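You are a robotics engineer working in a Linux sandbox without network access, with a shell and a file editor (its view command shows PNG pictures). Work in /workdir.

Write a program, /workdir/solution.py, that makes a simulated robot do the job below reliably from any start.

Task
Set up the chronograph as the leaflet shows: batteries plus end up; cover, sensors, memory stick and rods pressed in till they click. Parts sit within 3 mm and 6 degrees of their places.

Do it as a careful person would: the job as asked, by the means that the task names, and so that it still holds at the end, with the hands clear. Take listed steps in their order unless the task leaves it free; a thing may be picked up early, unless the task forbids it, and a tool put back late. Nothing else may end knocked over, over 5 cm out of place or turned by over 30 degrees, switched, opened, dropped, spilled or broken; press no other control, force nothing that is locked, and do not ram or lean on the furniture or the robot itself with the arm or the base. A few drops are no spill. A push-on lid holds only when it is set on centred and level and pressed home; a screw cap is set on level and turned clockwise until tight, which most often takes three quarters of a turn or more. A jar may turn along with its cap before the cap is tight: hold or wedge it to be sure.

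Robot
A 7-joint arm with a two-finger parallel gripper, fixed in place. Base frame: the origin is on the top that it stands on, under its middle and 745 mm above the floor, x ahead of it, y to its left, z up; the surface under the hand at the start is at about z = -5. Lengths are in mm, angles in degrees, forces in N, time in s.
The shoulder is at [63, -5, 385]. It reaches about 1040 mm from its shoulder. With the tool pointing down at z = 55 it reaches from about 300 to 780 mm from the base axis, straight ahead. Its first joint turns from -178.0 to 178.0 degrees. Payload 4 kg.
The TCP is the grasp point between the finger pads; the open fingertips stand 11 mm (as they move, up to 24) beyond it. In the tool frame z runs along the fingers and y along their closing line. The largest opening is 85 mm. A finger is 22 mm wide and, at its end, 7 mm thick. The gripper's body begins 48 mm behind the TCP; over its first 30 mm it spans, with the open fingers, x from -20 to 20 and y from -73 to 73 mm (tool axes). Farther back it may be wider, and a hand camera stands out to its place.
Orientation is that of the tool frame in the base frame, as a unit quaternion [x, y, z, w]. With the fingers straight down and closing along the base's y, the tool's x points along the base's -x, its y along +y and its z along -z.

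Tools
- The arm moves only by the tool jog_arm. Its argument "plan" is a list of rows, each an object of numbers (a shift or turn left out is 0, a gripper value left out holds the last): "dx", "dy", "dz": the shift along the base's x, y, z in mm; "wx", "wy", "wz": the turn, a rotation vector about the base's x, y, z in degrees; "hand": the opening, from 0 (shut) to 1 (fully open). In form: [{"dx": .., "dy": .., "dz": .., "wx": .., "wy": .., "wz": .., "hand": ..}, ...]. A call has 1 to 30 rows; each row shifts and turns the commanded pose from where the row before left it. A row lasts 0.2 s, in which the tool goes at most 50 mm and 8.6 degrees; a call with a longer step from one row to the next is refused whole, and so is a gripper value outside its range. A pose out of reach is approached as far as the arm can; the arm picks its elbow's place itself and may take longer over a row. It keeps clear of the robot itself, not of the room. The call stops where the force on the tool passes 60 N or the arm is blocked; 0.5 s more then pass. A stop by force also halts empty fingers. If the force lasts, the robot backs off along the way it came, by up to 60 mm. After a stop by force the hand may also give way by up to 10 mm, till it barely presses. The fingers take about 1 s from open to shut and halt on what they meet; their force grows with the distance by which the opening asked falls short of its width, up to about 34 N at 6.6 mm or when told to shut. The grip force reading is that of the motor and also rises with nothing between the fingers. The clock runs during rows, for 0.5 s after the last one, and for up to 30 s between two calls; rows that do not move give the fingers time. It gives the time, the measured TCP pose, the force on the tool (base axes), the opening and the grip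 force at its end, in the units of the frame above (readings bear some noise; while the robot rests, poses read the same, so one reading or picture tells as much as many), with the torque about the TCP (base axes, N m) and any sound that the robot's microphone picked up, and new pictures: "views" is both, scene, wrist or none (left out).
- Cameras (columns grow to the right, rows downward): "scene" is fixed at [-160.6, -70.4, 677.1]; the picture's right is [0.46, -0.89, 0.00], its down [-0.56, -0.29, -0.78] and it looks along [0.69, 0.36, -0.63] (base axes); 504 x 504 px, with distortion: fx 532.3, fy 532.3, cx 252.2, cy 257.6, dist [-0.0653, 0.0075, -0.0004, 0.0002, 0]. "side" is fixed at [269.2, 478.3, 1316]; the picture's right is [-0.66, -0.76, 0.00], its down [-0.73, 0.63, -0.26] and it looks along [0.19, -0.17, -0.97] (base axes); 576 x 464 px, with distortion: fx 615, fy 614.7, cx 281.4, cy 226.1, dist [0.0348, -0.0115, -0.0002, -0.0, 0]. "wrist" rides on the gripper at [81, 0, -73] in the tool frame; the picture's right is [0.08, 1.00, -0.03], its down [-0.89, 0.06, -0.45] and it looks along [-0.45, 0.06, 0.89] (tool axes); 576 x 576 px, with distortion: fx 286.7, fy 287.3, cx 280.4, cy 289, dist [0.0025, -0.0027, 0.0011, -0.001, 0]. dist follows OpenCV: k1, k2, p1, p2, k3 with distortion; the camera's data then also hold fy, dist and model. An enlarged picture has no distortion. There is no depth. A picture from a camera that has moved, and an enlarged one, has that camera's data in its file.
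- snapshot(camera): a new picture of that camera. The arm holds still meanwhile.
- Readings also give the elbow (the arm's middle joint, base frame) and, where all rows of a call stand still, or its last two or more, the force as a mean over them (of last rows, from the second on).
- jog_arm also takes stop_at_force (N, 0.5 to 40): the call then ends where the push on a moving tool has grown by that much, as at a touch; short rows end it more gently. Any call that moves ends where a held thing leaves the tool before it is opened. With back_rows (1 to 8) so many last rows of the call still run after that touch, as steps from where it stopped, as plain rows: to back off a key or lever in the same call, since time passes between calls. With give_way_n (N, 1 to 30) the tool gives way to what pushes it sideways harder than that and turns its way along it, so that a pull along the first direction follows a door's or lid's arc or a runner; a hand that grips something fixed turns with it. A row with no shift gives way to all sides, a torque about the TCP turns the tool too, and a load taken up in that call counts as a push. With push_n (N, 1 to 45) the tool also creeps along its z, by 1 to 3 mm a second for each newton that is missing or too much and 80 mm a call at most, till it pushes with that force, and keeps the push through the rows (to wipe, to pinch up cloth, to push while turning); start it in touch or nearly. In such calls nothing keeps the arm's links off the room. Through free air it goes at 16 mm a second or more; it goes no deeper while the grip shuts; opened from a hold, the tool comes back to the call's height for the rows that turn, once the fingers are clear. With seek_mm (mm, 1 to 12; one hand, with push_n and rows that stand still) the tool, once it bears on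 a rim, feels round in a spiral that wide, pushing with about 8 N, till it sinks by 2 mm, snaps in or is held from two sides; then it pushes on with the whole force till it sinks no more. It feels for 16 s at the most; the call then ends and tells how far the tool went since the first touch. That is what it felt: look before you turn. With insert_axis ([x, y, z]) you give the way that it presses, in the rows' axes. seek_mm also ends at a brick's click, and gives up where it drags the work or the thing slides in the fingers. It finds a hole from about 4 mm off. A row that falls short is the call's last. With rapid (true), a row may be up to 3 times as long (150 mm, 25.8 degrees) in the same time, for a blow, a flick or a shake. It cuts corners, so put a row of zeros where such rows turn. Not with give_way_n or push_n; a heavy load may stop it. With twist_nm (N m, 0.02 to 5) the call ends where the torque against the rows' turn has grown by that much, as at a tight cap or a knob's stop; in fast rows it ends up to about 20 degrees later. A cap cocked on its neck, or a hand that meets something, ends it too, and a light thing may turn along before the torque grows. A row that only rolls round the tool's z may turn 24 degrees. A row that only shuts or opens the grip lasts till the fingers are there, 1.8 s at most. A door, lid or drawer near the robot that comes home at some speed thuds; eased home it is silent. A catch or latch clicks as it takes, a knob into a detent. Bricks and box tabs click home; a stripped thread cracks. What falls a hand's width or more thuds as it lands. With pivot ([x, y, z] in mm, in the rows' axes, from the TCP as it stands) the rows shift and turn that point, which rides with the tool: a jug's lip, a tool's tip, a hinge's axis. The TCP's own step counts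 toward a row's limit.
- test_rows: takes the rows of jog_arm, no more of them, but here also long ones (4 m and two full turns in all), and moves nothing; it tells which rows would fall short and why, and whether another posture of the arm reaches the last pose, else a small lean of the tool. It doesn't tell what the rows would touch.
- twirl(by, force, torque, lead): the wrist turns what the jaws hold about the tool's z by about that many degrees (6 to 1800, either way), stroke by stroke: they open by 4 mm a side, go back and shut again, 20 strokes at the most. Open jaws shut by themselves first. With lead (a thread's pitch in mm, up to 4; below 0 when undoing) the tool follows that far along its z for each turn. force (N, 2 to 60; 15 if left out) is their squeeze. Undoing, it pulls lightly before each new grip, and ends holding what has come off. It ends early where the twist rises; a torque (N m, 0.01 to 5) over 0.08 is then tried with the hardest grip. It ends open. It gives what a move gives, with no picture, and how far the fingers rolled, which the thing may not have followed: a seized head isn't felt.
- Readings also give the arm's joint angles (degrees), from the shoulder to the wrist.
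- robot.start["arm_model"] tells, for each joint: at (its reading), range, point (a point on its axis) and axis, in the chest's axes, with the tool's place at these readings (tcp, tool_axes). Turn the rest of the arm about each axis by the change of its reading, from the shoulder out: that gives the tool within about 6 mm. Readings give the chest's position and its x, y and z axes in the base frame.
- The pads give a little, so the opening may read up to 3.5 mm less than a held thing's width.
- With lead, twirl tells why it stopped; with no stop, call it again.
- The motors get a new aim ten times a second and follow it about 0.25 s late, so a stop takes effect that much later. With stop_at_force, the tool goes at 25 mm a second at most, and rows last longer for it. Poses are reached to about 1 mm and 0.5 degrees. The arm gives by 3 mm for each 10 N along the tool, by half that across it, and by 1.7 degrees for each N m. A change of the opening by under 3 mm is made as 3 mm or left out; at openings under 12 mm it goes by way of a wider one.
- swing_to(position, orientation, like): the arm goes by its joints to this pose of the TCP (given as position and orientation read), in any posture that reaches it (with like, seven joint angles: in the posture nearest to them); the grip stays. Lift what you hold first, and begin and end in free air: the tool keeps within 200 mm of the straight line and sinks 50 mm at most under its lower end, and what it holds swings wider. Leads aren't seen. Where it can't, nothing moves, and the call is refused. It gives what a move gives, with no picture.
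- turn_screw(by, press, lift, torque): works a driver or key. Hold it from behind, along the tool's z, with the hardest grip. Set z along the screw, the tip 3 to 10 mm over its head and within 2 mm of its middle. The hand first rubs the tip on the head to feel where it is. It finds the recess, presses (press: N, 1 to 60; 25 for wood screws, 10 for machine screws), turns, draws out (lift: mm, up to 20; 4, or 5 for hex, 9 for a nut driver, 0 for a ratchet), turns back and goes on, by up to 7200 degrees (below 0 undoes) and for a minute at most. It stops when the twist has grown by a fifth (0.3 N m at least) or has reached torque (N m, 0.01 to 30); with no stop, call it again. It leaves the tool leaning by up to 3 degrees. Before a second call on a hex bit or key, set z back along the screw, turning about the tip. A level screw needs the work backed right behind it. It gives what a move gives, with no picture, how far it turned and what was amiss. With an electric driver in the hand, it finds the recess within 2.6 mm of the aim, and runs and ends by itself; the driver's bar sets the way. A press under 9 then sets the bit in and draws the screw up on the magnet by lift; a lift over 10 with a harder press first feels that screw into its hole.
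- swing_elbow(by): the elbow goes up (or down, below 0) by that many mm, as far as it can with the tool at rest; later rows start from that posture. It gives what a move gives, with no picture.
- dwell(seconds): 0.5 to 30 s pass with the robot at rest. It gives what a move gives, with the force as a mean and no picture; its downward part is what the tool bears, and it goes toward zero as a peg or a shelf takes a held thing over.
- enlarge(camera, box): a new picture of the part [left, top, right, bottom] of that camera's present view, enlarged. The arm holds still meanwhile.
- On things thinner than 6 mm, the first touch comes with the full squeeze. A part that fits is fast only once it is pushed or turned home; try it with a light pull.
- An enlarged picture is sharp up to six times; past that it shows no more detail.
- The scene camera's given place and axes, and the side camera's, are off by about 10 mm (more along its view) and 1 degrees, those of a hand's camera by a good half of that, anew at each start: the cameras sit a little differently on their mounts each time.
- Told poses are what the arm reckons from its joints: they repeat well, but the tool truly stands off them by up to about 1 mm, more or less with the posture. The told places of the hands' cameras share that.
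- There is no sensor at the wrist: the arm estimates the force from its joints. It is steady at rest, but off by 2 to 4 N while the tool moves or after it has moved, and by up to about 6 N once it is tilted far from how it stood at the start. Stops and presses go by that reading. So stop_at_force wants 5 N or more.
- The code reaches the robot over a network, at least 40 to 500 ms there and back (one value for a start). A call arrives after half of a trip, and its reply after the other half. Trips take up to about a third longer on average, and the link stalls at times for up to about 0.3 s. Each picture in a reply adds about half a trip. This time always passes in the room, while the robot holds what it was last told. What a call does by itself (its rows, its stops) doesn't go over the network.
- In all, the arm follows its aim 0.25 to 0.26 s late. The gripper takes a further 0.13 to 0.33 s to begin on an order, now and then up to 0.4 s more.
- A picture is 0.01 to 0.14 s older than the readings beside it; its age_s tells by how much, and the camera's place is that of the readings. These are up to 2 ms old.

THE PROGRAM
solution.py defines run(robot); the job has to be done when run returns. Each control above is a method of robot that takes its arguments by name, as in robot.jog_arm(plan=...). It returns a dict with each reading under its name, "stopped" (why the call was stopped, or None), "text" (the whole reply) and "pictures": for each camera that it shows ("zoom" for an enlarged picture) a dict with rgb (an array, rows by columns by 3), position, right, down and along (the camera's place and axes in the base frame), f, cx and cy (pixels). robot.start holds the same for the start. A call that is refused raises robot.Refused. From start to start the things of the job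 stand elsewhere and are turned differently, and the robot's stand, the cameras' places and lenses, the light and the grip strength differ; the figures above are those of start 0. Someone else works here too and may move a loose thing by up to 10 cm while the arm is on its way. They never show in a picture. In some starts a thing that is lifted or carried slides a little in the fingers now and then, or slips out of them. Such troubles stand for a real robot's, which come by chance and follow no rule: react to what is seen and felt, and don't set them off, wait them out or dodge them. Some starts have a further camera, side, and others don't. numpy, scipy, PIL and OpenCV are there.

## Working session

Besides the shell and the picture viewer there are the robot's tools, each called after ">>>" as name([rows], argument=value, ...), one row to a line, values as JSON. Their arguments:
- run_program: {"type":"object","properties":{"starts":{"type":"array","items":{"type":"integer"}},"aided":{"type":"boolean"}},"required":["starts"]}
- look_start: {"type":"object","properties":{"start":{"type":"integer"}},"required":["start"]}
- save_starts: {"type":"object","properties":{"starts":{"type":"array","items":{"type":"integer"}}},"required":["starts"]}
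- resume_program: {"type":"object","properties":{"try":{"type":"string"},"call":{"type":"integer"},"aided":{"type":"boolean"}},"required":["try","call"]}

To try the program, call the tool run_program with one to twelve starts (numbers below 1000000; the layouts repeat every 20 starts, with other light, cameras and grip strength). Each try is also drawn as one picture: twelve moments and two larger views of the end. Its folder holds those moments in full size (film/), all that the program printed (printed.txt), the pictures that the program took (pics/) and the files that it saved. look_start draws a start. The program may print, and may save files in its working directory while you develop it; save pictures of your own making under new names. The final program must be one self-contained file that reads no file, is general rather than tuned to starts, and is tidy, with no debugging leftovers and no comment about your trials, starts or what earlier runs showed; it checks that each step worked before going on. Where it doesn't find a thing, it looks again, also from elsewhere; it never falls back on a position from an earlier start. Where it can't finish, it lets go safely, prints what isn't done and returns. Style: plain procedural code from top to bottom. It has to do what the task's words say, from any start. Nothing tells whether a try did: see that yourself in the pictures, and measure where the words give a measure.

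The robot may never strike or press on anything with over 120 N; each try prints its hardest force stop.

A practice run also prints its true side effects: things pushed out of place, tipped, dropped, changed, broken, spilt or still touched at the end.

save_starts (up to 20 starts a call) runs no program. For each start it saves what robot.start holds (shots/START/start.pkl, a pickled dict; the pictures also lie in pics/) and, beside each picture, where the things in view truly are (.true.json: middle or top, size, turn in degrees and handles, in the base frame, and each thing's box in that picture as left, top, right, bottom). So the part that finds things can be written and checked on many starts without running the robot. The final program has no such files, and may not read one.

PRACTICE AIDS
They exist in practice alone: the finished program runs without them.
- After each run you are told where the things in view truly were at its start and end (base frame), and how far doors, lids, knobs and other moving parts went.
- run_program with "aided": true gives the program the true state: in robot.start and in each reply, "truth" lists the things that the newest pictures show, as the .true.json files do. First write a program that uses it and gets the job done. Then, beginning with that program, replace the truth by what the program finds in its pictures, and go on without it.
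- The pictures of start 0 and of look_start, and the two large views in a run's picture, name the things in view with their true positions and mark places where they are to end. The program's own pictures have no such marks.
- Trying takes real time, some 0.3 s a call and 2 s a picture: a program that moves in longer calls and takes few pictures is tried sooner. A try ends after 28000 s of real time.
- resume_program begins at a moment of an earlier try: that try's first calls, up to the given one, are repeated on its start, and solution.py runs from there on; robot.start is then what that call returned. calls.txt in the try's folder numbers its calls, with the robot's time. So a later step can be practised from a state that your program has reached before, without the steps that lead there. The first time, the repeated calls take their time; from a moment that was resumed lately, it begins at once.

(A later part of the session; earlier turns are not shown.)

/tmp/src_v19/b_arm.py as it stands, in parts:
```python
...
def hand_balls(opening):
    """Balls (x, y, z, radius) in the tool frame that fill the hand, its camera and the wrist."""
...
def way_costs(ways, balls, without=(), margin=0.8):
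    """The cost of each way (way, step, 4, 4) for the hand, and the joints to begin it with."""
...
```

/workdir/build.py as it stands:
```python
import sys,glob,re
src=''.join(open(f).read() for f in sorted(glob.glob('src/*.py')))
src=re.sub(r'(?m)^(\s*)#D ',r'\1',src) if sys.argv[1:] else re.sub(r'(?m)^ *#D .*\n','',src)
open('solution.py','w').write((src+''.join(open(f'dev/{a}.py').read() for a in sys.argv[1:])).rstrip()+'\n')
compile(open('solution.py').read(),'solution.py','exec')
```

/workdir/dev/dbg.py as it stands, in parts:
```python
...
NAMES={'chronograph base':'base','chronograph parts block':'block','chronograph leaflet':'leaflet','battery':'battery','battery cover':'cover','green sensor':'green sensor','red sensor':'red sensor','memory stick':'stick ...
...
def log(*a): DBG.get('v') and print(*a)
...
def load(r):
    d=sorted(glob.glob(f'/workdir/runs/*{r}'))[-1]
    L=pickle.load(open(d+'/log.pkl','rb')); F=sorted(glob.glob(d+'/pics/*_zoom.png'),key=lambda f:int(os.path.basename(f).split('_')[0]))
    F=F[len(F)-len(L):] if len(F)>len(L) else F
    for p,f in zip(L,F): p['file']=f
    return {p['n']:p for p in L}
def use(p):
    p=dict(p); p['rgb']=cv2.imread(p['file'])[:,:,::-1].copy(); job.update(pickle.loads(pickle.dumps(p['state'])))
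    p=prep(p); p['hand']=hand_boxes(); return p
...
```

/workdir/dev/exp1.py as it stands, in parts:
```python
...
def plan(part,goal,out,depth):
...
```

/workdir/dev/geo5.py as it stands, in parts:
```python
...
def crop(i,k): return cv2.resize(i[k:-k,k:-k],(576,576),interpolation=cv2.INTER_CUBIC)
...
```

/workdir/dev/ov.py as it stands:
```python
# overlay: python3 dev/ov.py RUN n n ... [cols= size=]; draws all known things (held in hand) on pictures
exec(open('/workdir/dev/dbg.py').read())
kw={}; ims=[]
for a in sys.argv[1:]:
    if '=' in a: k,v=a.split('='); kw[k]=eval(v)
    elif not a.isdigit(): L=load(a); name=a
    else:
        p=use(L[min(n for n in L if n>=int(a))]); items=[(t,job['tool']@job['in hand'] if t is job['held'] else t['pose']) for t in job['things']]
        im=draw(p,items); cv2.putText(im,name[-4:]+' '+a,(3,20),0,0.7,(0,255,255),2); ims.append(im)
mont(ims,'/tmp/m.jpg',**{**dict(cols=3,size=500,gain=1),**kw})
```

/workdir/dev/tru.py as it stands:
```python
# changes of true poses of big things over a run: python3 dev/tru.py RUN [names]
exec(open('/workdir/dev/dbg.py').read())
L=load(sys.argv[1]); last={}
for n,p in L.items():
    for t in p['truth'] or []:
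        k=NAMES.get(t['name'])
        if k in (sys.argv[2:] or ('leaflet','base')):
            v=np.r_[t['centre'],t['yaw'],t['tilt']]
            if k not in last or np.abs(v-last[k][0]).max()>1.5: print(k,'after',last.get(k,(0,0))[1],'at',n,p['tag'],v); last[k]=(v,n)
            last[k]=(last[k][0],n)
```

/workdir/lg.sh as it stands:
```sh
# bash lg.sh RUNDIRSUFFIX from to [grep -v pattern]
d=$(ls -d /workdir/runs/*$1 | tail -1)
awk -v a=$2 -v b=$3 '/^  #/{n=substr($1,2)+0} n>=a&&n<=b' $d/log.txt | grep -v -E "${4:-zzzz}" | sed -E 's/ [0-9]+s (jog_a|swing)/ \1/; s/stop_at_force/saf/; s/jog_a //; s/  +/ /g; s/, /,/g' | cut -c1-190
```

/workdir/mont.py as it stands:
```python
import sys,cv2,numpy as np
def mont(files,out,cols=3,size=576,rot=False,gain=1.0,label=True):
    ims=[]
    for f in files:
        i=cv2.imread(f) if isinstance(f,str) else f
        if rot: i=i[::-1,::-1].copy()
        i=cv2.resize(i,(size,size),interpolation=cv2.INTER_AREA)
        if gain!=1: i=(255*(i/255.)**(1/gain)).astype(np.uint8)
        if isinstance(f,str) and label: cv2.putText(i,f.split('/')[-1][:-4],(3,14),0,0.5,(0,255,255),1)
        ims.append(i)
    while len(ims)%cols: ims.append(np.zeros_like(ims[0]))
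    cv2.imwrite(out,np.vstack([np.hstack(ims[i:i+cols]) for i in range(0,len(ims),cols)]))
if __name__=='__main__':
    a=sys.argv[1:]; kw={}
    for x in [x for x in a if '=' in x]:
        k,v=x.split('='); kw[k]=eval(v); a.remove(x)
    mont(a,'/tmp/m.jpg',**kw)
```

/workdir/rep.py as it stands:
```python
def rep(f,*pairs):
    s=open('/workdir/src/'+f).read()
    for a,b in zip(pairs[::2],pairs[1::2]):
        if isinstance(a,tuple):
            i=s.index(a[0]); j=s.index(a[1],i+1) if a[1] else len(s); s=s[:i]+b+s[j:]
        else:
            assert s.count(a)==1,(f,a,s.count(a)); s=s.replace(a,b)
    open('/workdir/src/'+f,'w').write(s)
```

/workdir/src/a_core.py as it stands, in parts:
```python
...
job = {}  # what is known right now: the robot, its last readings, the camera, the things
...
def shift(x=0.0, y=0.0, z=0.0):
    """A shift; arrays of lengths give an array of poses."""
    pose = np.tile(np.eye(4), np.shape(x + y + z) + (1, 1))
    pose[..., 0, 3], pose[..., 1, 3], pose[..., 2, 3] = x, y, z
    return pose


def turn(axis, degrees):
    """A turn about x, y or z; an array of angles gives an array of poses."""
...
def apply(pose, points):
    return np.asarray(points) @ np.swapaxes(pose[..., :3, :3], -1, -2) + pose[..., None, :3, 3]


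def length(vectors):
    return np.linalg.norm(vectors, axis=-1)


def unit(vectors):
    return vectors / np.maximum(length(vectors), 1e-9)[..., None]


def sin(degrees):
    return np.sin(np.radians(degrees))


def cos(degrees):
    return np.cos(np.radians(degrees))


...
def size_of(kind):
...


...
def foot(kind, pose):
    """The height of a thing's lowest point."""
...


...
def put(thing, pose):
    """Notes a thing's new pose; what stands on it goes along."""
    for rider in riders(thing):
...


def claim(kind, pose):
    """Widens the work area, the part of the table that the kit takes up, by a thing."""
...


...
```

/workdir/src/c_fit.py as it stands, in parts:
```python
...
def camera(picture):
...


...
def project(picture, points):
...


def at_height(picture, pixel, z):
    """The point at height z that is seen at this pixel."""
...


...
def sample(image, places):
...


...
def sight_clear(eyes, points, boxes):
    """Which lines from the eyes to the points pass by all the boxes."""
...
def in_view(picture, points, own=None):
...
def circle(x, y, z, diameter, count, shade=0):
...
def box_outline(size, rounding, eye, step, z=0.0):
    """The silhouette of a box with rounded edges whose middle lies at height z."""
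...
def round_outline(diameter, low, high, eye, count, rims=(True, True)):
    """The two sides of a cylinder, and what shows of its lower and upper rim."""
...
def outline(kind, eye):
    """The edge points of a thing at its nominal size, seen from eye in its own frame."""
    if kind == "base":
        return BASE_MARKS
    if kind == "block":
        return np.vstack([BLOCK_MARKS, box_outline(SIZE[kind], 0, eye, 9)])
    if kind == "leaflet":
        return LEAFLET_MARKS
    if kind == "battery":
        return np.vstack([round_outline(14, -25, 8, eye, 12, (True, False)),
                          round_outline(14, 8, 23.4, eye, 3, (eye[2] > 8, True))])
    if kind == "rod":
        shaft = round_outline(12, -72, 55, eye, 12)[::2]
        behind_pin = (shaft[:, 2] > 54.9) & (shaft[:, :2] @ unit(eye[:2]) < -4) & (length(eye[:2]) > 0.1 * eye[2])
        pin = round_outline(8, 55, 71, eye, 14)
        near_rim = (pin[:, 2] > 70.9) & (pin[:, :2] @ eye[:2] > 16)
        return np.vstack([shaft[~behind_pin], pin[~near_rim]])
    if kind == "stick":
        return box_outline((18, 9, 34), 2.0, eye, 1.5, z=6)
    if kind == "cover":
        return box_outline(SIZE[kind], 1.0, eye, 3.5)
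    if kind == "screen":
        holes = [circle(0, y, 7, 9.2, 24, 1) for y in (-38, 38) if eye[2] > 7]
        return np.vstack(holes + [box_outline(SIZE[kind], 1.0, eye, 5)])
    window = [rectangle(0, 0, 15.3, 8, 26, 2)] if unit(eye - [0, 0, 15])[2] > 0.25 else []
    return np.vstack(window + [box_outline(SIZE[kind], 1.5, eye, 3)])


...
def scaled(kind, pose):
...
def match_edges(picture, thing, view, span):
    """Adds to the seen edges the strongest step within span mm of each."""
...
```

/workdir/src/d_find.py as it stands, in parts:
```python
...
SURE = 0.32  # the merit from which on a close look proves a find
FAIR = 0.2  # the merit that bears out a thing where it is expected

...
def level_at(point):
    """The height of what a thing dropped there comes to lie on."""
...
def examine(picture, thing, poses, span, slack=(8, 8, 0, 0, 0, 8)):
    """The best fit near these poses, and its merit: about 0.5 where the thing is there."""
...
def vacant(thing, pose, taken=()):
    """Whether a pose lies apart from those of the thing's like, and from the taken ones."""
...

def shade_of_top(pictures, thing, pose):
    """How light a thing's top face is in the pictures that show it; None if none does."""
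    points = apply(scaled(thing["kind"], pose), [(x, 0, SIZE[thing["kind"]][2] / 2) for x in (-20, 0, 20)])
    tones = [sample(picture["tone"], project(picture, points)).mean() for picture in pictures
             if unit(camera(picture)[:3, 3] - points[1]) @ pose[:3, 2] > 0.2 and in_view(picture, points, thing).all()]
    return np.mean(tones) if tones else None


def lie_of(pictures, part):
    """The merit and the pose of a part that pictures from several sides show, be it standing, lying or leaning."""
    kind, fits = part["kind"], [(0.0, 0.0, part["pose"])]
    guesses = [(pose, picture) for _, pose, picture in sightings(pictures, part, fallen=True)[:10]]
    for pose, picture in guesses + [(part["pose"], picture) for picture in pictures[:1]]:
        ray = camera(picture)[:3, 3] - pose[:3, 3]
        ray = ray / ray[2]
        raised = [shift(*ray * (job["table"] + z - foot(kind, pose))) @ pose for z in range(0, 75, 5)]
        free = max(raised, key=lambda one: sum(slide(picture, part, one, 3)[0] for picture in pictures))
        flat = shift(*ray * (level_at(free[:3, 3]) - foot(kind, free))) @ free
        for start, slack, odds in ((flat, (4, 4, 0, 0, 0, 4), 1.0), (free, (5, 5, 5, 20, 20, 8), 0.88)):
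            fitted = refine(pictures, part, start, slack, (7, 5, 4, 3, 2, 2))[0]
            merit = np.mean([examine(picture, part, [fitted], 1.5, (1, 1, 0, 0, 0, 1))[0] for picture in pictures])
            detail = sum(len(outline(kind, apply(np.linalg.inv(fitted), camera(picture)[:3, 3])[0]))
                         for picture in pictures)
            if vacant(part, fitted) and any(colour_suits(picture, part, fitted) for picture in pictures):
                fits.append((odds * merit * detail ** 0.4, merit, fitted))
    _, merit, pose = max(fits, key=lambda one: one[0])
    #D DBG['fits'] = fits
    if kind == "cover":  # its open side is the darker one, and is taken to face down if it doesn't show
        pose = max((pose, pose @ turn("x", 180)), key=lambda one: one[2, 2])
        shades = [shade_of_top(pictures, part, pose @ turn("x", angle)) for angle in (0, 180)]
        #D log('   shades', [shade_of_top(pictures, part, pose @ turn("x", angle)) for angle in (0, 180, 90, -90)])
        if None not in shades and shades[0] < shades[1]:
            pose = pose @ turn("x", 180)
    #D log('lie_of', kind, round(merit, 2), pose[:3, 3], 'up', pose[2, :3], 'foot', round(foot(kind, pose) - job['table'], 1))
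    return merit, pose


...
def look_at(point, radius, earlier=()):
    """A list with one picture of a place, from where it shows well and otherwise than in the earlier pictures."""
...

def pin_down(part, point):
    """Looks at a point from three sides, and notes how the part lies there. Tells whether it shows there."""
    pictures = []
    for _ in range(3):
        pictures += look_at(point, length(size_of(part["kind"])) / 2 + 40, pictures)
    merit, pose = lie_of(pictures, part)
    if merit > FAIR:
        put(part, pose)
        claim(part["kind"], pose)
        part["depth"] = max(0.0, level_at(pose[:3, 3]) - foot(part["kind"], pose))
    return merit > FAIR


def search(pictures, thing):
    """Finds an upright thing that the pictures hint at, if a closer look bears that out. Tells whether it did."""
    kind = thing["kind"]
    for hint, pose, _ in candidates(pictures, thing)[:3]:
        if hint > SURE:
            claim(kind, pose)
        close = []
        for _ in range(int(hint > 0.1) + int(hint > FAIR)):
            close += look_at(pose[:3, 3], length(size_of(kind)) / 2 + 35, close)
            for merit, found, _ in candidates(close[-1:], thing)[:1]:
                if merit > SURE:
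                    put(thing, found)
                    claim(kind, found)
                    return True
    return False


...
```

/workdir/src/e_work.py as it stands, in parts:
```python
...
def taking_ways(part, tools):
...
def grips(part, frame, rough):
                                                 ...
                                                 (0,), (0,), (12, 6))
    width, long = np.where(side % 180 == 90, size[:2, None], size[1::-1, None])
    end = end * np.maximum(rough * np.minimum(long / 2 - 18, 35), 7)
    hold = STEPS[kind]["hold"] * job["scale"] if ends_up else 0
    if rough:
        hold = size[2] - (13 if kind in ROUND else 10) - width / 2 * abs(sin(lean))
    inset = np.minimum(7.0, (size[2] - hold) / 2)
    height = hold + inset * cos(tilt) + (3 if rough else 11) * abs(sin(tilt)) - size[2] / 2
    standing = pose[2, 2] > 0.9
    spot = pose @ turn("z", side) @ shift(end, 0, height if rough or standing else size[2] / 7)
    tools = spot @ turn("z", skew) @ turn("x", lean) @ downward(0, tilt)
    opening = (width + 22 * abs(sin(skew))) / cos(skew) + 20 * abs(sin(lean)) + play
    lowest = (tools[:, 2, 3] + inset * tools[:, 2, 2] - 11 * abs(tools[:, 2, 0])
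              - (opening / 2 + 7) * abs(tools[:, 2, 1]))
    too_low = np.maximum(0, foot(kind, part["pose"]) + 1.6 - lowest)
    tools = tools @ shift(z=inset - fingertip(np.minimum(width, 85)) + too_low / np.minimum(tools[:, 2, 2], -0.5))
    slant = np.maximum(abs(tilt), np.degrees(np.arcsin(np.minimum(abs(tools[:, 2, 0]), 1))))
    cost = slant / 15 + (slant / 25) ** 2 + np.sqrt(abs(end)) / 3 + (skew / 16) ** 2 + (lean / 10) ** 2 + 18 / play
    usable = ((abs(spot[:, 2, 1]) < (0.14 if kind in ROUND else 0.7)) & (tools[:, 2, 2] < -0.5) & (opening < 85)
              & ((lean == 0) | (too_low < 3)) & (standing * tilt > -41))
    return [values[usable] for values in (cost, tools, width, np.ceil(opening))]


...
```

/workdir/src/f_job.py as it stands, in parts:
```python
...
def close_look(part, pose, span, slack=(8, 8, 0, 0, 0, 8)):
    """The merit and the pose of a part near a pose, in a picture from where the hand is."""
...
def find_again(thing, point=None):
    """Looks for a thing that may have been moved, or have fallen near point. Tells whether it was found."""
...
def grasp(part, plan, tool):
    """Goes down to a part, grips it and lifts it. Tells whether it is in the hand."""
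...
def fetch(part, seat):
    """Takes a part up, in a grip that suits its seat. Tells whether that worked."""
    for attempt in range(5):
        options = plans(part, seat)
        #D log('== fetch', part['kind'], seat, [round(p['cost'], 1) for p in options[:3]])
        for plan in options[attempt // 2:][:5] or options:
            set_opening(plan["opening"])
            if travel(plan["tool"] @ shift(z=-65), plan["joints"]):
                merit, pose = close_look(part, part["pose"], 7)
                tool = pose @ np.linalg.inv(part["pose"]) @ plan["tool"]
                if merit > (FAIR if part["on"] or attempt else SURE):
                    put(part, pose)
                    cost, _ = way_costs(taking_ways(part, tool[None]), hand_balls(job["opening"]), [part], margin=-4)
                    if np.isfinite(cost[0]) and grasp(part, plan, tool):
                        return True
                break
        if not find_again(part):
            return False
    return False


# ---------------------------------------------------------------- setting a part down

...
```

```bash
cd /workdir; grep -h shades runs/021*/log.txt | cut -c1-120 | head -14; tail -4 runs/021_start32/log.txt | cut -c1-150; python3 dev/tru.py 021_start32 cover | head -6; cat > dev/crop.py <<'E'
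# brightened crops round a true thing: python3 dev/crop.py KIND RUN n n ... 
exec(open('/workdir/dev/dbg.py').read())
ims=[]; kind=sys.argv[1]; kw=dict(cols=3,size=400,gain=1); top=110 if kind=='cover' else 255
for a in sys.argv[2:]:
    if '=' in a: k,v=a.split('='); kw[k]=eval(v)
    elif not a.isdigit(): L=load(a)
    else:
        p=use(L[min(k for k in L if k>=int(a))])
        t=[t for t in p['truth'] if NAMES.get(t['name'])==kind][0]
        c=project(p,np.array(t['centre'],float))[0]; h=int(0.55*length(t['size'])*p['f']/length(camera(p)[:3,3]-t['centre']))
        im=cv2.getRectSubPix(p['rgb'],(2*h,2*h),tuple(c.tolist()))[:,:,::-1]
        ims.append((255*np.clip(im/top,0,1)**0.7).astype(np.uint8))
mont(ims,'/tmp/m.jpg',**kw)
E
python3 dev/crop.py cover 021_start32 313 315 317 249 251 253
```

```text
   shades [2.705363, None, 3.1570973, None]
   shades [2.712178, None, 3.4609659, 3.4655228]
   shades [2.7288015, None, 3.0941284, 3.5902028]
   shades [2.7435598, None, 3.1980107, 3.6283417]
   shades [2.7458785, None, None, 3.4661682]
   shades [2.6752484, None, 3.1130419, 3.5498133]
   shades [2.7080734, None, 3.1435075, 3.7074323]
   shades [2.6895134, None, 3.128935, 3.6102617]
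   shades [4.0680165, None, 4.135851, None]
   shades [3.2512953, 2.6926296, None, 3.1819582]
   shades [3.2642224, None, None, 3.0625024]
SEATED screen
  #1003 1955s swing -> [178.7, 300.2, 267.1] F [2.3, 2.1, -0.2] w 0.0 q [ 54  14 -17 120   6  47  75]
  #1004 pic look_at/run
real 1341 cpu 104
cover after 0 at 4 survey/take_stock/run [ 353.  366.    9. -169.    0.]
cover after 237 at 244 check_in_hand/bring [ 353.  366.   57. -169.    0.]
cover after 244 at 249 look_at/pin_down [295. 400.  14. 173. 161.]
cover after 256 at 263 check_in_hand/bring [286. 407.  55. 173. 180.]
cover after 263 at 267 check_in_hand/set_in [269. 287. 119.  -8. 180.]
cover after 299 at 307 check_in_hand/put_aside [458.  63.  55. -30. 180.]
```

View /tmp/m.jpg

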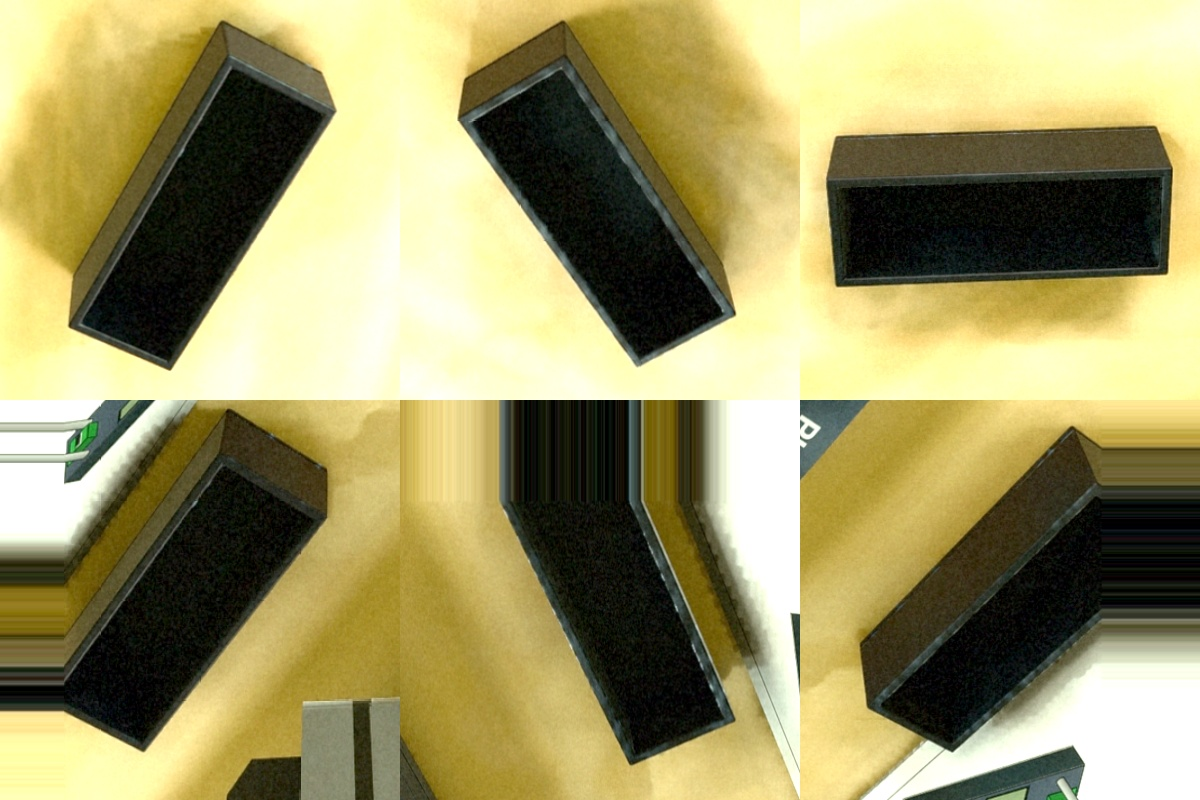

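```bash
cd /workdir && cat > /tmp/a.py <<'E'
exec(open('/workdir/dev/dbg.py').read())
for r in sorted(glob.glob('runs/01[79]_*')+glob.glob('runs/020*')+glob.glob('runs/012*2')+glob.glob('runs/013*')):
    try: L=load(r[5:])
    except Exception as e: continue
    ns=[n for n,p in L.items() if p['tag'].startswith('look_at/search')]
    o=[]
    for n in ns:
        p=use(L[n]); job.update(pickle.loads(pickle.dumps(L[min(k for k in L if k>n)]['state'])))
        c=[t for t in job['things'] if t['kind']=='cover' and not t['lost']]
        if not c: continue
        c=c[0]; s=[shade_of_top([p],c,c['pose']@turn('x',a)) for a in (0,90,-90)]
        if s[0]: o.append([v and round(float(np.exp(v)-14)) for v in s])
    print(r[5:],o[:3])
E
python3 /tmp/a.py; bash lg.sh 021_start33 367 424 'swing|pic|candid' | cut -c1-150|head -50;  bash lg.sh 021_start33 455 464 'swing|pic|candid' | cut -c1-150; python3 dev/ov.py 021_start33 371 388 458 539 541 543 847 849 cols=4 size=400
```

```text
012_start22 [[6, None, 12]]
017_start21 [[28, None, None], [25, 13, None], [15, 10, None]]
017_start23 [[16, None, 10]]
017_start24 [[6, None, 9]]
017_start25 [[18, None, None]]
019_start26 [[21, 10, None]]
019_start27 [[14, None, 26], [54, 10, None]]
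019_start28 [[20, None, 4]]
019_start29 [[21, None, None]]
019_start30 [[33, 17, None]]
019_start31 [[14, 19, None]]
020_start32 [[12, None, None], [0, None, 15]]
020_start33 [[13, None, None]]
lie_of stick 0.55 [470.35 209.64 23.89] up [0. 1. 0.] foot 23.1
== fetch stick (55,-30) [20.1,20.1,20.3]
 #368 d=[0,0,0] -> [440.5,93.8,274.5] F [1.9,0.6,1.4] w 50.9
close_look stick 0.62 [ 0.19 -0.1 0. 0. -0. -0.01]
 #371 saf=12 d=[-7.0,-0.9,-42.4] -> [484.9,211.7,65.6] F [0.6,0.7,-1.4] w 50.9
 #372 saf=12 d=[-2.7,-0.8,-15.3] -> [482.5,210.8,50.7] F [-0.1,-0.1,0.9] w 50.9
 #373 saf=12 d=[-1.4,-0.0,-6.3] -> [481.4,210.8,45.2] F [1.3,0.9,2.2] w 51.3
creep err [ 0.28 0.01 0.78 -0.2 -0.13 0.03]
 #374 d=[0,0,0] -> [483.8,210.5,51.2] F [2.2,-0.2,13.3] w 0.0
!! grasp failed 0.0 44.33932762643854
 #375 d=[0,0,0] -> [483.9,211.0,50.8] F [1.5,0.2,0.8] w 50.9
 #376 d=[8.4,1.1,57.6] -> [489.9,211.7,102.6] F [-1.8,1.5,-1.4] w 50.9
!! find_again stick
lie_of stick 0.5 [466.08 238.92 23.89] up [0. 1. 0.] foot 23.1
== fetch stick (55,-30) [11.3,11.4,12.0]
 #385 d=[0,0,0] -> [585.7,241.6,274.1] F [0.6,-2.0,-0.3] w 30.0
close_look stick 0.64 [-0.33 0.34 -0. 0. 0. 1.09]
 #390 saf=12 d=[-1.7,32.8,-27.0] -> [470.6,182.1,59.5] F [-1.9,0.7,2.9] w 30.0
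 #391 saf=12 d=[-0.5,12.9,-10.6] -> [470.4,194.5,49.2] F [-1.8,-1.0,0.6] w 30.0
 #392 saf=12 d=[-0.8,5.1,-4.2] -> [469.8,199.4,44.9] F [-1.4,0.9,2.8] w 30.0
creep err [ 0.16 -0.17 -0.15 -0. 0.23 0.24]
 #393 d=[0,0,0] -> [469.7,199.4,45.0] F [-0.3,-1.2,0.8] w 0.0
!! grasp failed 0.0 17.350171679910734
 #394 d=[0,0,0] -> [469.7,199.4,45.0] F [-0.4,-1.2,0.9] w 30.0
 #395 d=[4.8,-49.4,41.8] -> [474.4,149.8,87.0] F [-1.1,0.2,0.7] w 30.0
!! find_again stick
lie_of stick 0.56 [465.96 238.99 23.89] up [0. 1. 0.] foot 23.1
== fetch stick (55,-30) [11.3,11.3,12.0]
 #404 d=[0,0,0] -> [580.5,270.8,274.6] F [1.3,0.7,0.6] w 30.0
close_look stick 0.62 [-0.09 0.34 0. -0. 0. 0.3 ]
 #409 saf=12 d=[-2.0,30.5,-30.1] -> [471.9,188.7,62.0] F [1.0,0.4,3.4] w 30.0
 #410 saf=12 d=[-2.2,11.2,-11.8] -> [469.7,198.9,50.5] F [-2.2,0.1,-0.6] w 30.0
 #411 saf=12 d=[-0.4,5.2,-4.6] -> [469.5,204.5,46.1] F [-0.4,-0.7,0.5] w 30.0
creep err [ 0.21 0.39 0.15 0.04 -0.23 -0.11]
 #412 d=[0,0,0] -> [469.5,204.5,46.2] F [-0.5,-0.7,0.5] w 16.7
 #413 saf=35 d=[0.0,0.0,8.0] -> [469.7,204.2,53.7] F [-1.9,1.1,-0.8] w 16.7
 #414 d=[2.6,-28.2,28.3] -> [472.2,176.7,82.9] F [-2.1,-1.5,0.7] w 17.1
 first 0.98 [ 0.2 -0.04 0.2 0.01 0.04 0.07 -0.73 -1.94]
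in_hand stick 0.98 [ 0.72 -0.04 -0.32 0.01 0.04 0.07] 0.8
!! dropped
!! find_again stick
 #455 d=[0,0,0] -> [438.4,2.2,250.8] F [0.9,-1.6,0.5] w 29.6
close_look stick 0.58 [-0.44 0.56 0. -0. 0. -0.16]
 #459 saf=12 d=[14.3,27.0,-30.1] -> [443.6,72.9,39.3] F [-1.5,-1.5,-0.2] w 29.6
 #460 saf=12 d=[5.8,9.3,-12.2] -> [448.6,81.4,26.9] F [-0.5,-0.3,0.2] w 29.6
 #461 saf=12 d=[2.9,4.4,-4.1] -> [452.1,85.3,22.7] F [-0.7,-2.4,2.4] w 29.6
creep err [ 0.62 -0.54 -0.12 -0.02 -0.01 0.05]
 #462 d=[0,0,0] -> [452.1,85.1,22.6] F [-0.7,-0.1,2.3] w 0.0 stopped in row 1: the held thing left the tool
!! grasp failed 0.0 17.350171679910734
 #463 d=[0,0,0] -> [452.1,85.2,22.5] F [-0.9,0.0,2.3] w 30.0
 #464 d=[-23.4,-39.3,46.3] -> [428.6,46.3,69.0] F [0.2,-2.0,1.9] w 30.0
!! find_again stick
```

View /tmp/m.jpg

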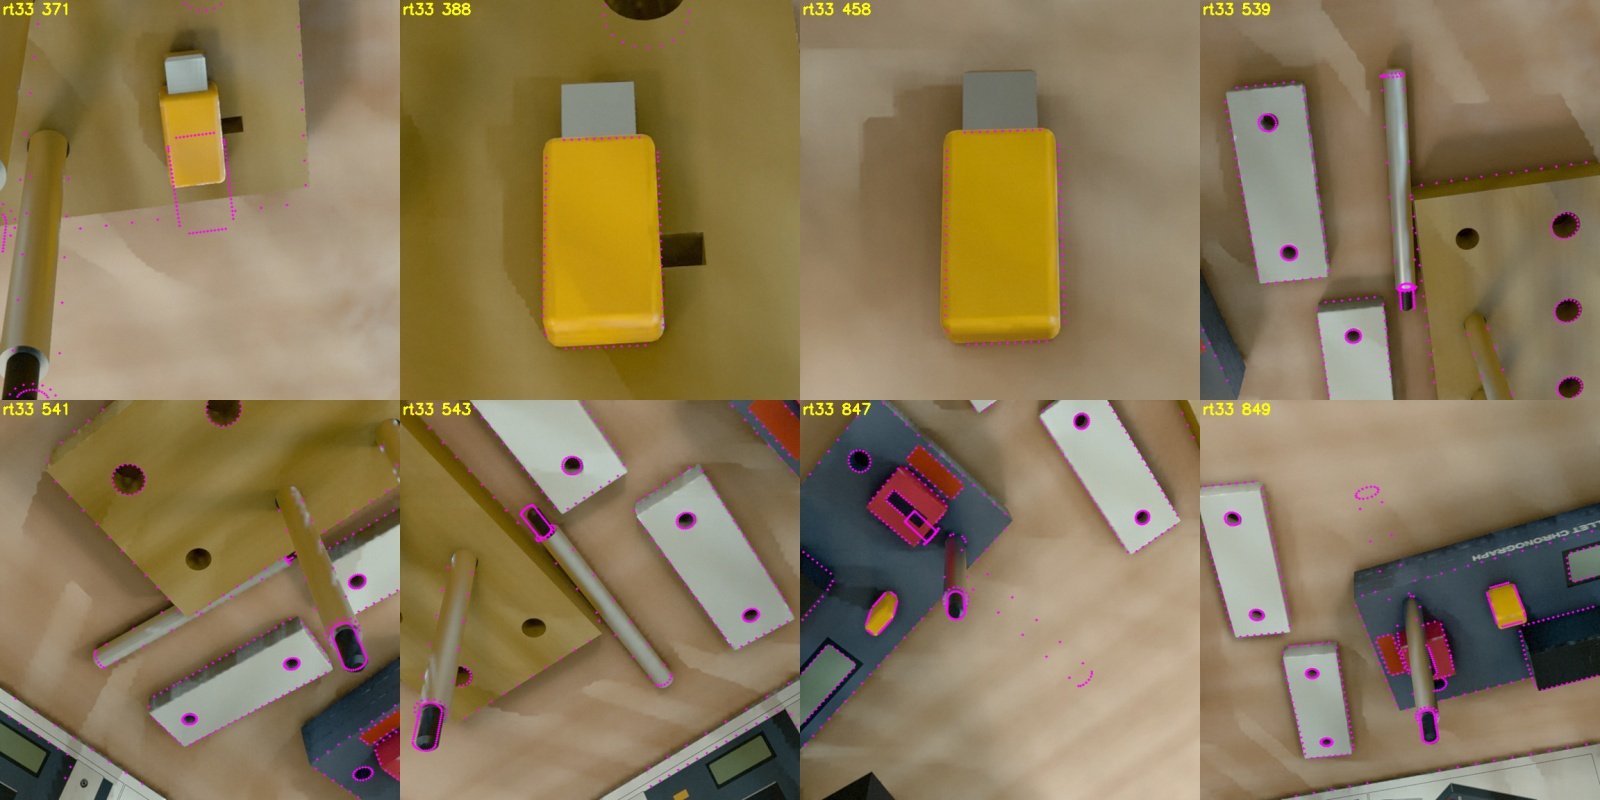

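```bash
cd /workdir && python3 - <<'E'
from rep import rep
rep('e_work.py',
'''    standing = pose[2, 2] > 0.9
    spot = pose @ turn("z", side) @ shift(end, 0, height if rough or standing else size[2] / 7)
''','''    standing = pose[2, 2] > 0.8
    if not rough and not standing:  # the pads' lowest corner reaches down beside the lying part
        end = np.sign((pose @ turn("z", side))[:, 2, 0]) * (np.maximum(1.2 - long / 2, long / 2 - 20) + 11 * cos(tilt))
        height, inset = size[2] / 6 - 11 * abs(sin(tilt)), 0
    spot = pose @ turn("z", side) @ shift(end, 0, height)
''',
'''(tools[:, 2, 2] < -0.5) & (opening < 85)
              & ((lean == 0)''','''(tools[:, 2, 2] < -0.5) & (opening < 85)
              & (width < 43 * job["scale"]) & ((lean == 0)''')
rep('c_fit.py',
'''        return box_outline((18, 9, 34), 2.0, eye, 1.5, z=6)
''','''        plug = box_outline((12, 4.5, 12), 0, eye, 1.5, z=-17)
        plug = plug[sight_clear(eye[None], plug[:, :3], [(shift(z=6), (9, 4.5, 17.5))])]
        return np.vstack([plug, box_outline((18, 9, 34), 2.0, eye, 1.5, z=6)])
''')
rep('d_find.py',
('def shade_of_top','def lie_of'),
'''def right_way_up(pictures, cover, pose):
    """The cover's outline is the same either way up; its open side is the one that shows far darker than the rest."""
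    pose, shades = max((pose, pose @ turn("x", 180)), key=lambda one: one[2, 2]), {}
    for angle in (0, 90, 180, 270):
        face = pose @ turn("x", angle)
        points = apply(scaled("cover", face), [(x, 0, 16) for x in (-20, 0, 20)])
        seen = [sample(picture["rgb"], project(picture, points)).mean() for picture in pictures
                if unit(camera(picture)[:3, 3] - points[1]) @ face[:3, 2] > 0.15
                and in_view(picture, points, cover).all()]
        if seen:
            shades[angle] = np.mean(seen)
    unseen = 0.22 * max(shades.values(), default=0)
    return pose @ turn("x", 180 * (shades.get(0, unseen) < shades.get(180, unseen)))


''',
('    if kind == "cover":  # its open','    #D log(\'lie_of\''),
'''    if kind == "cover":
        pose = right_way_up(pictures, part, pose)
''')
rep('f_job.py',
('                merit, pose = close_look(part, part["pose"], 7)','        if not find_again(part):\n            return False\n    return False\n\n\n# ---'),
'''                merit, pose = close_look(part, part["pose"], 7)
                seen = merit > (FAIR if part["on"] or attempt else SURE)
                grip = np.linalg.inv(part["pose"]) @ plan["tool"]
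                part["pose"] = pose if seen else part["pose"]
                tool = part["pose"] @ grip
                cost, _ = way_costs(taking_ways(part, tool[None]), hand_balls(job["opening"]), [part], margin=-4)
                if (seen or attempt) and np.isfinite(cost[0]) and grasp(part, plan, tool):
                    return True
                break
''')
E
cat > dev/t_lie.py <<'E'
# lie_of on logged pin_down pictures against truth: python3 dev/t_lie.py KIND|all RUN ...
exec(open('/workdir/dev/dbg.py').read())
import re,time
for r in sys.argv[2:]:
    L=load(r); d=sorted(glob.glob(f'/workdir/runs/*{r}'))[-1]; ns=[]; out=[]; last=None
    for l in open(d+'/log.txt'):
        m=re.match(r'  #(\d+) pic look_at/pin_down',l)
        if m: ns.append(int(m[1]))
        if l.startswith('lie_of'):
            kind=re.match(r'lie_of ([a-z ]+) ',l)[1]; these,ns=ns,[]
            if sys.argv[1]!='all' and kind not in sys.argv[1].split(',') or not these: continue
            P=[use(L[n]) for n in these]
            parts=[t for t in job['things'] if t['kind']==kind and not t['on']]
            aim=at_height(P[0],(288,288),job['table']+10)
            part=min(parts,key=lambda t:(not t['lost'],length(t['pose'][:3,3]-aim)))
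            T=[t for p in P for t in p['truth'] if NAMES.get(t['name'])==kind and vacant(part,shift(*t['centre'])) and np.all(np.abs(project(P[0],np.array(t['centre'],float))-288)<260)]
            key=(kind,T and T[0]['tilt'],T and T[0]['centre'][2],part['lost'])
            if key==last and kind=='cover': continue
            last=key
            m,pose=lie_of(P,part); t=min(T,key=lambda t:length(t['centre']-pose[:3,3]),default=None)
            out.append('%s#%d %.2f '%(kind[:3],these[-1],m)+('none' if t is None else 'e%.0f t%d/%d'%(length(t['centre']-pose[:3,3]),np.degrees(np.arccos(np.clip(pose[2,2],-1,1))),t['tilt'])))
    print(r,' | '.join(out),flush=True)
E
(python3 dev/t_lie.py rod 021_start33 > /tmp/o1 2>&1 &  python3 dev/t_lie.py "battery,cover,stick,red sensor" 021_start32 021_start33 > /tmp/o2 2>&1; wait; cat /tmp/o1 /tmp/o2)
python3 - <<'E'
exec(open('/workdir/dev/dbg.py').read())
L=load('021_start33'); ims=[]
for n in (589,698,778):
    p=use(L[n]); part=[t for t in job['things'] if t['kind']=='rod' and not t['on']][0]
    m,pose=examine(p,part,[part['pose']],5); e=match_edges(p,part,np.linalg.inv(camera(p))@scaled('rod',pose),1.5)
    im=cv2.resize(p['rgb'][:,:,::-1],None,None,4,4,cv2.INTER_CUBIC)
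    for q,a in zip(e['places'],e['agrees']): cv2.circle(im,tuple(((q+.5)*4).astype(int)),2,(0,255,0) if a else (255,0,255),-1)
    for z in (60,-62):
        c=(project(p,apply(scaled('rod',pose),[0,0,z]))[0]*4); ims.append(cv2.getRectSubPix(im,(400,400),tuple(c.tolist())))
    print(n,m,len(e['agrees']),e['agrees'].mean())
mont(ims[::2]+ims[1::2],'/tmp/m.jpg',cols=3,size=400,gain=1)
E
```

```text
021_start33 rod#534 0.24 e3 t90/90 | rod#543 0.30 e2 t90/90 | rod#552 0.29 e2 t90/90 | rod#561 0.30 e2 t90/90 | rod#570 0.32 e3 t90/90 | rod#591 0.29 e2 t90/90 | rod#646 0.16 none | rod#652 0.36 e2 t4/6 | rod#671 0.10 none | rod#679 0.29 e2 t90/90 | rod#700 0.25 e1 t90/90 | rod#765 0.10 none | rod#771 0.20 e0 t0/0 | rod#780 0.40 e0 t0/0 | rod#840 0.24 none | rod#851 0.26 none | rod#860 0.16 none | rod#868 0.08 none | rod#874 0.16 none | rod#880 0.12 none | rod#904 0.11 none | rod#910 0.10 none | rod#916 0.10 none | rod#950 0.26 e2 t90/90
021_start32 bat#83 0.00 none | bat#91 0.48 e0 t90/90 | bat#114 0.39 e1 t90/90 | bat#198 0.38 e1 t90/90 | cov#253 0.53 e7 t180/161 | cov#317 0.68 e1 t180/180 | cov#442 0.68 e1 t180/178 | cov#504 0.69 e3 t180/177 | cov#566 0.68 e1 t180/180 | cov#692 0.68 e2 t180/179 | red#750 0.51 e8 t0/0
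021_start33 bat#146 0.00 none | bat#154 0.44 e1 t97/97 | cov#207 0.13 none | cov#215 0.63 e0 t90/90 | cov#240 0.56 e1 t90/90 | sti#367 0.54 e1 t90/90 | sti#384 0.52 e1 t90/90 | sti#403 0.57 e1 t90/90 | sti#425 0.09 none | sti#433 0.53 e1 t90/90 | sti#454 0.39 e1 t90/90 | sti#474 0.39 e1 t90/90
589 0.0018827176953804179 88 0.07954545454545454
698 0.16392941136141953 96 0.4479166666666667
778 0.423938181564511 91 0.7692307692307693
```

View /tmp/m.jpg

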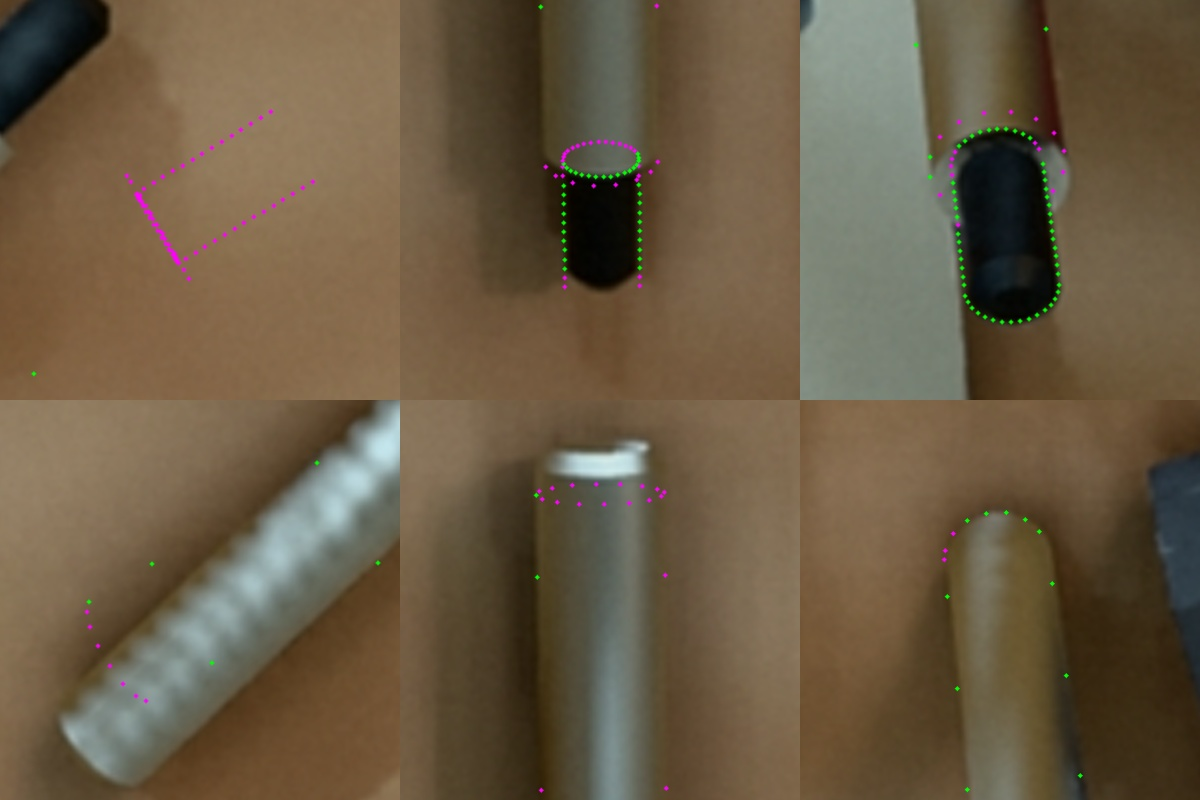

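```bash
cd /workdir && python3 - <<'E'
from rep import rep
rep('c_fit.py',
'''    if kind == "rod":
        shaft''','''    if kind == "rod" and eye[2] - 57 < 0.55 * length(eye[:2]):
        return np.vstack([round_outline(12, -72, 56, eye, 44, (False, False))[::2],
                          round_outline(10.5, -73, 57, eye, 0, (True, eye[2] < 57))[::3],
                          round_outline(8, 59, 70.5, eye, 9, (False, False)),
                          round_outline(4.5, 71, 73, eye, 0, (False, eye[2] < 73))[::3]])
    if kind == "rod":
        shaft''')
E
python3 dev/t_lie.py rod 021_start33; bash lg.sh 021_start33 820 950 'swing|pic|saf|d=|lie_of' | cut -c1-170 | head -40; python3 - <<'E'
exec(open('/workdir/dev/dbg.py').read())
L=load('021_start33')
for n in (834,950): print([ (t['centre'],t['tilt']) for t in L[min(k for k in L if k>=n)]['truth'] if t['name']=='screen rod'])
E
```

```text
021_start33 rod#534 0.46 e2 t90/90 | rod#543 0.54 e1 t90/90 | rod#552 0.52 e1 t90/90 | rod#561 0.50 e1 t90/90 | rod#570 0.50 e1 t90/90 | rod#591 0.52 e1 t90/90 | rod#646 0.12 none | rod#652 0.36 e2 t4/6 | rod#671 0.10 none | rod#679 0.49 e1 t90/90 | rod#700 0.33 e0 t90/90 | rod#765 0.09 none | rod#771 0.20 e0 t0/0 | rod#780 0.40 e0 t0/0 | rod#840 0.18 none | rod#851 0.08 none | rod#860 0.13 none | rod#868 0.03 none | rod#874 0.10 none | rod#880 0.19 none | rod#904 0.11 none | rod#910 0.06 none | rod#916 0.06 none | rod#950 0.49 e1 t90/90
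 first 0.49 [ 0.02 -0.03 0. -0.22 -0.36 -0. 0.21 0.3 ]
in_hand rod 0.74 [-4.5 -0.15 -3.14 0.52 -8.19 0.32] 15.3
!! DROP rod [426.65 237.71 141.58]
!! dropped
!! find_again rod
!! find_again block
 merit 0.61 [-2.06 2.73 -0. 0. 0. -1.21]
 merit 0.0 [-2.11 5.68 0. 0. 0. 0. ]
 merit 0.04 [ 5.09 5.45 -0. 0. 0. -0. ]
candidates rod 1 [(0.3,[270,403,37]),(0.23,[477,398,25]),(0.18,[369,268,25]),(0.18,[368,325,25])]
== fetch rod (115,38) [15.8,16.5]
close_look rod 0.16 [-2.76 3.87 0. 0. -0. 2.28]
!! find_again rod
== fetch rod (115,38) [18.4,18.7,19.2]
close_look rod 0.02 [ 3.42 9.12 -0. 0. -0. -1.06]
!! find_again rod
candidates rod 1 [(0.25,[387,295,25]),(0.24,[498,450,25]),(0.24,[445,449,25]),(0.21,[477,279,25])]
candidates rod 12 [(0.29,[448,231,25]),(0.23,[449,340,25]),(0.22,[386,295,25]),(0.2,[226,329,101])]
candidates rod 18 [(0.42,[545,-7,2]),(0.34,[291,463,67]),(0.31,[422,174,25]),(0.28,[491,227,25])]
== fetch rod (115,38) [8.3,9.4,9.4]
[([546.0, -6.0, 2.0], 90), ([238.0, 303.0, 79.0], 0), ([5.0, 311.0, 79.0], 0), ([25.0, 241.0, 79.0], 0)]
[([546.0, -6.0, 2.0], 90), ([238.0, 303.0, 79.0], 0), ([5.0, 311.0, 79.0], 0), ([25.0, 241.0, 79.0], 0)]
```

```bash
cd /workdir && python3 - <<'E'
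from rep import rep
rep('d_find.py',
('def pin_down(','def search(pictures'),
'''def pin_down(part, point):
    """Looks at a point from three sides, and notes how the part lies there. Tells whether it shows there."""
    for _ in range(2):
        pictures = []
        for _ in range(3):
            pictures += look_at(point, length(size_of(part["kind"])) / 2 + 40, pictures)
        merit, pose = lie_of(pictures, part)
        if merit < 0.15 or length(pose[:3, 3] - point) < 20:
            break
        point = pose[:3, 3]
    if merit > LIKELY:
        put(part, pose)
        claim(part["kind"], pose)
        part["depth"] = max(0.0, level_at(pose[:3, 3]) - foot(part["kind"], pose))
    return merit > LIKELY


''',
'''FAIR = 0.2 ''','''LIKELY = 0.25  # the same for looks from several sides
FAIR = 0.2 ''')
E
python3 build.py hooks drop
```

```text
(no output)
```

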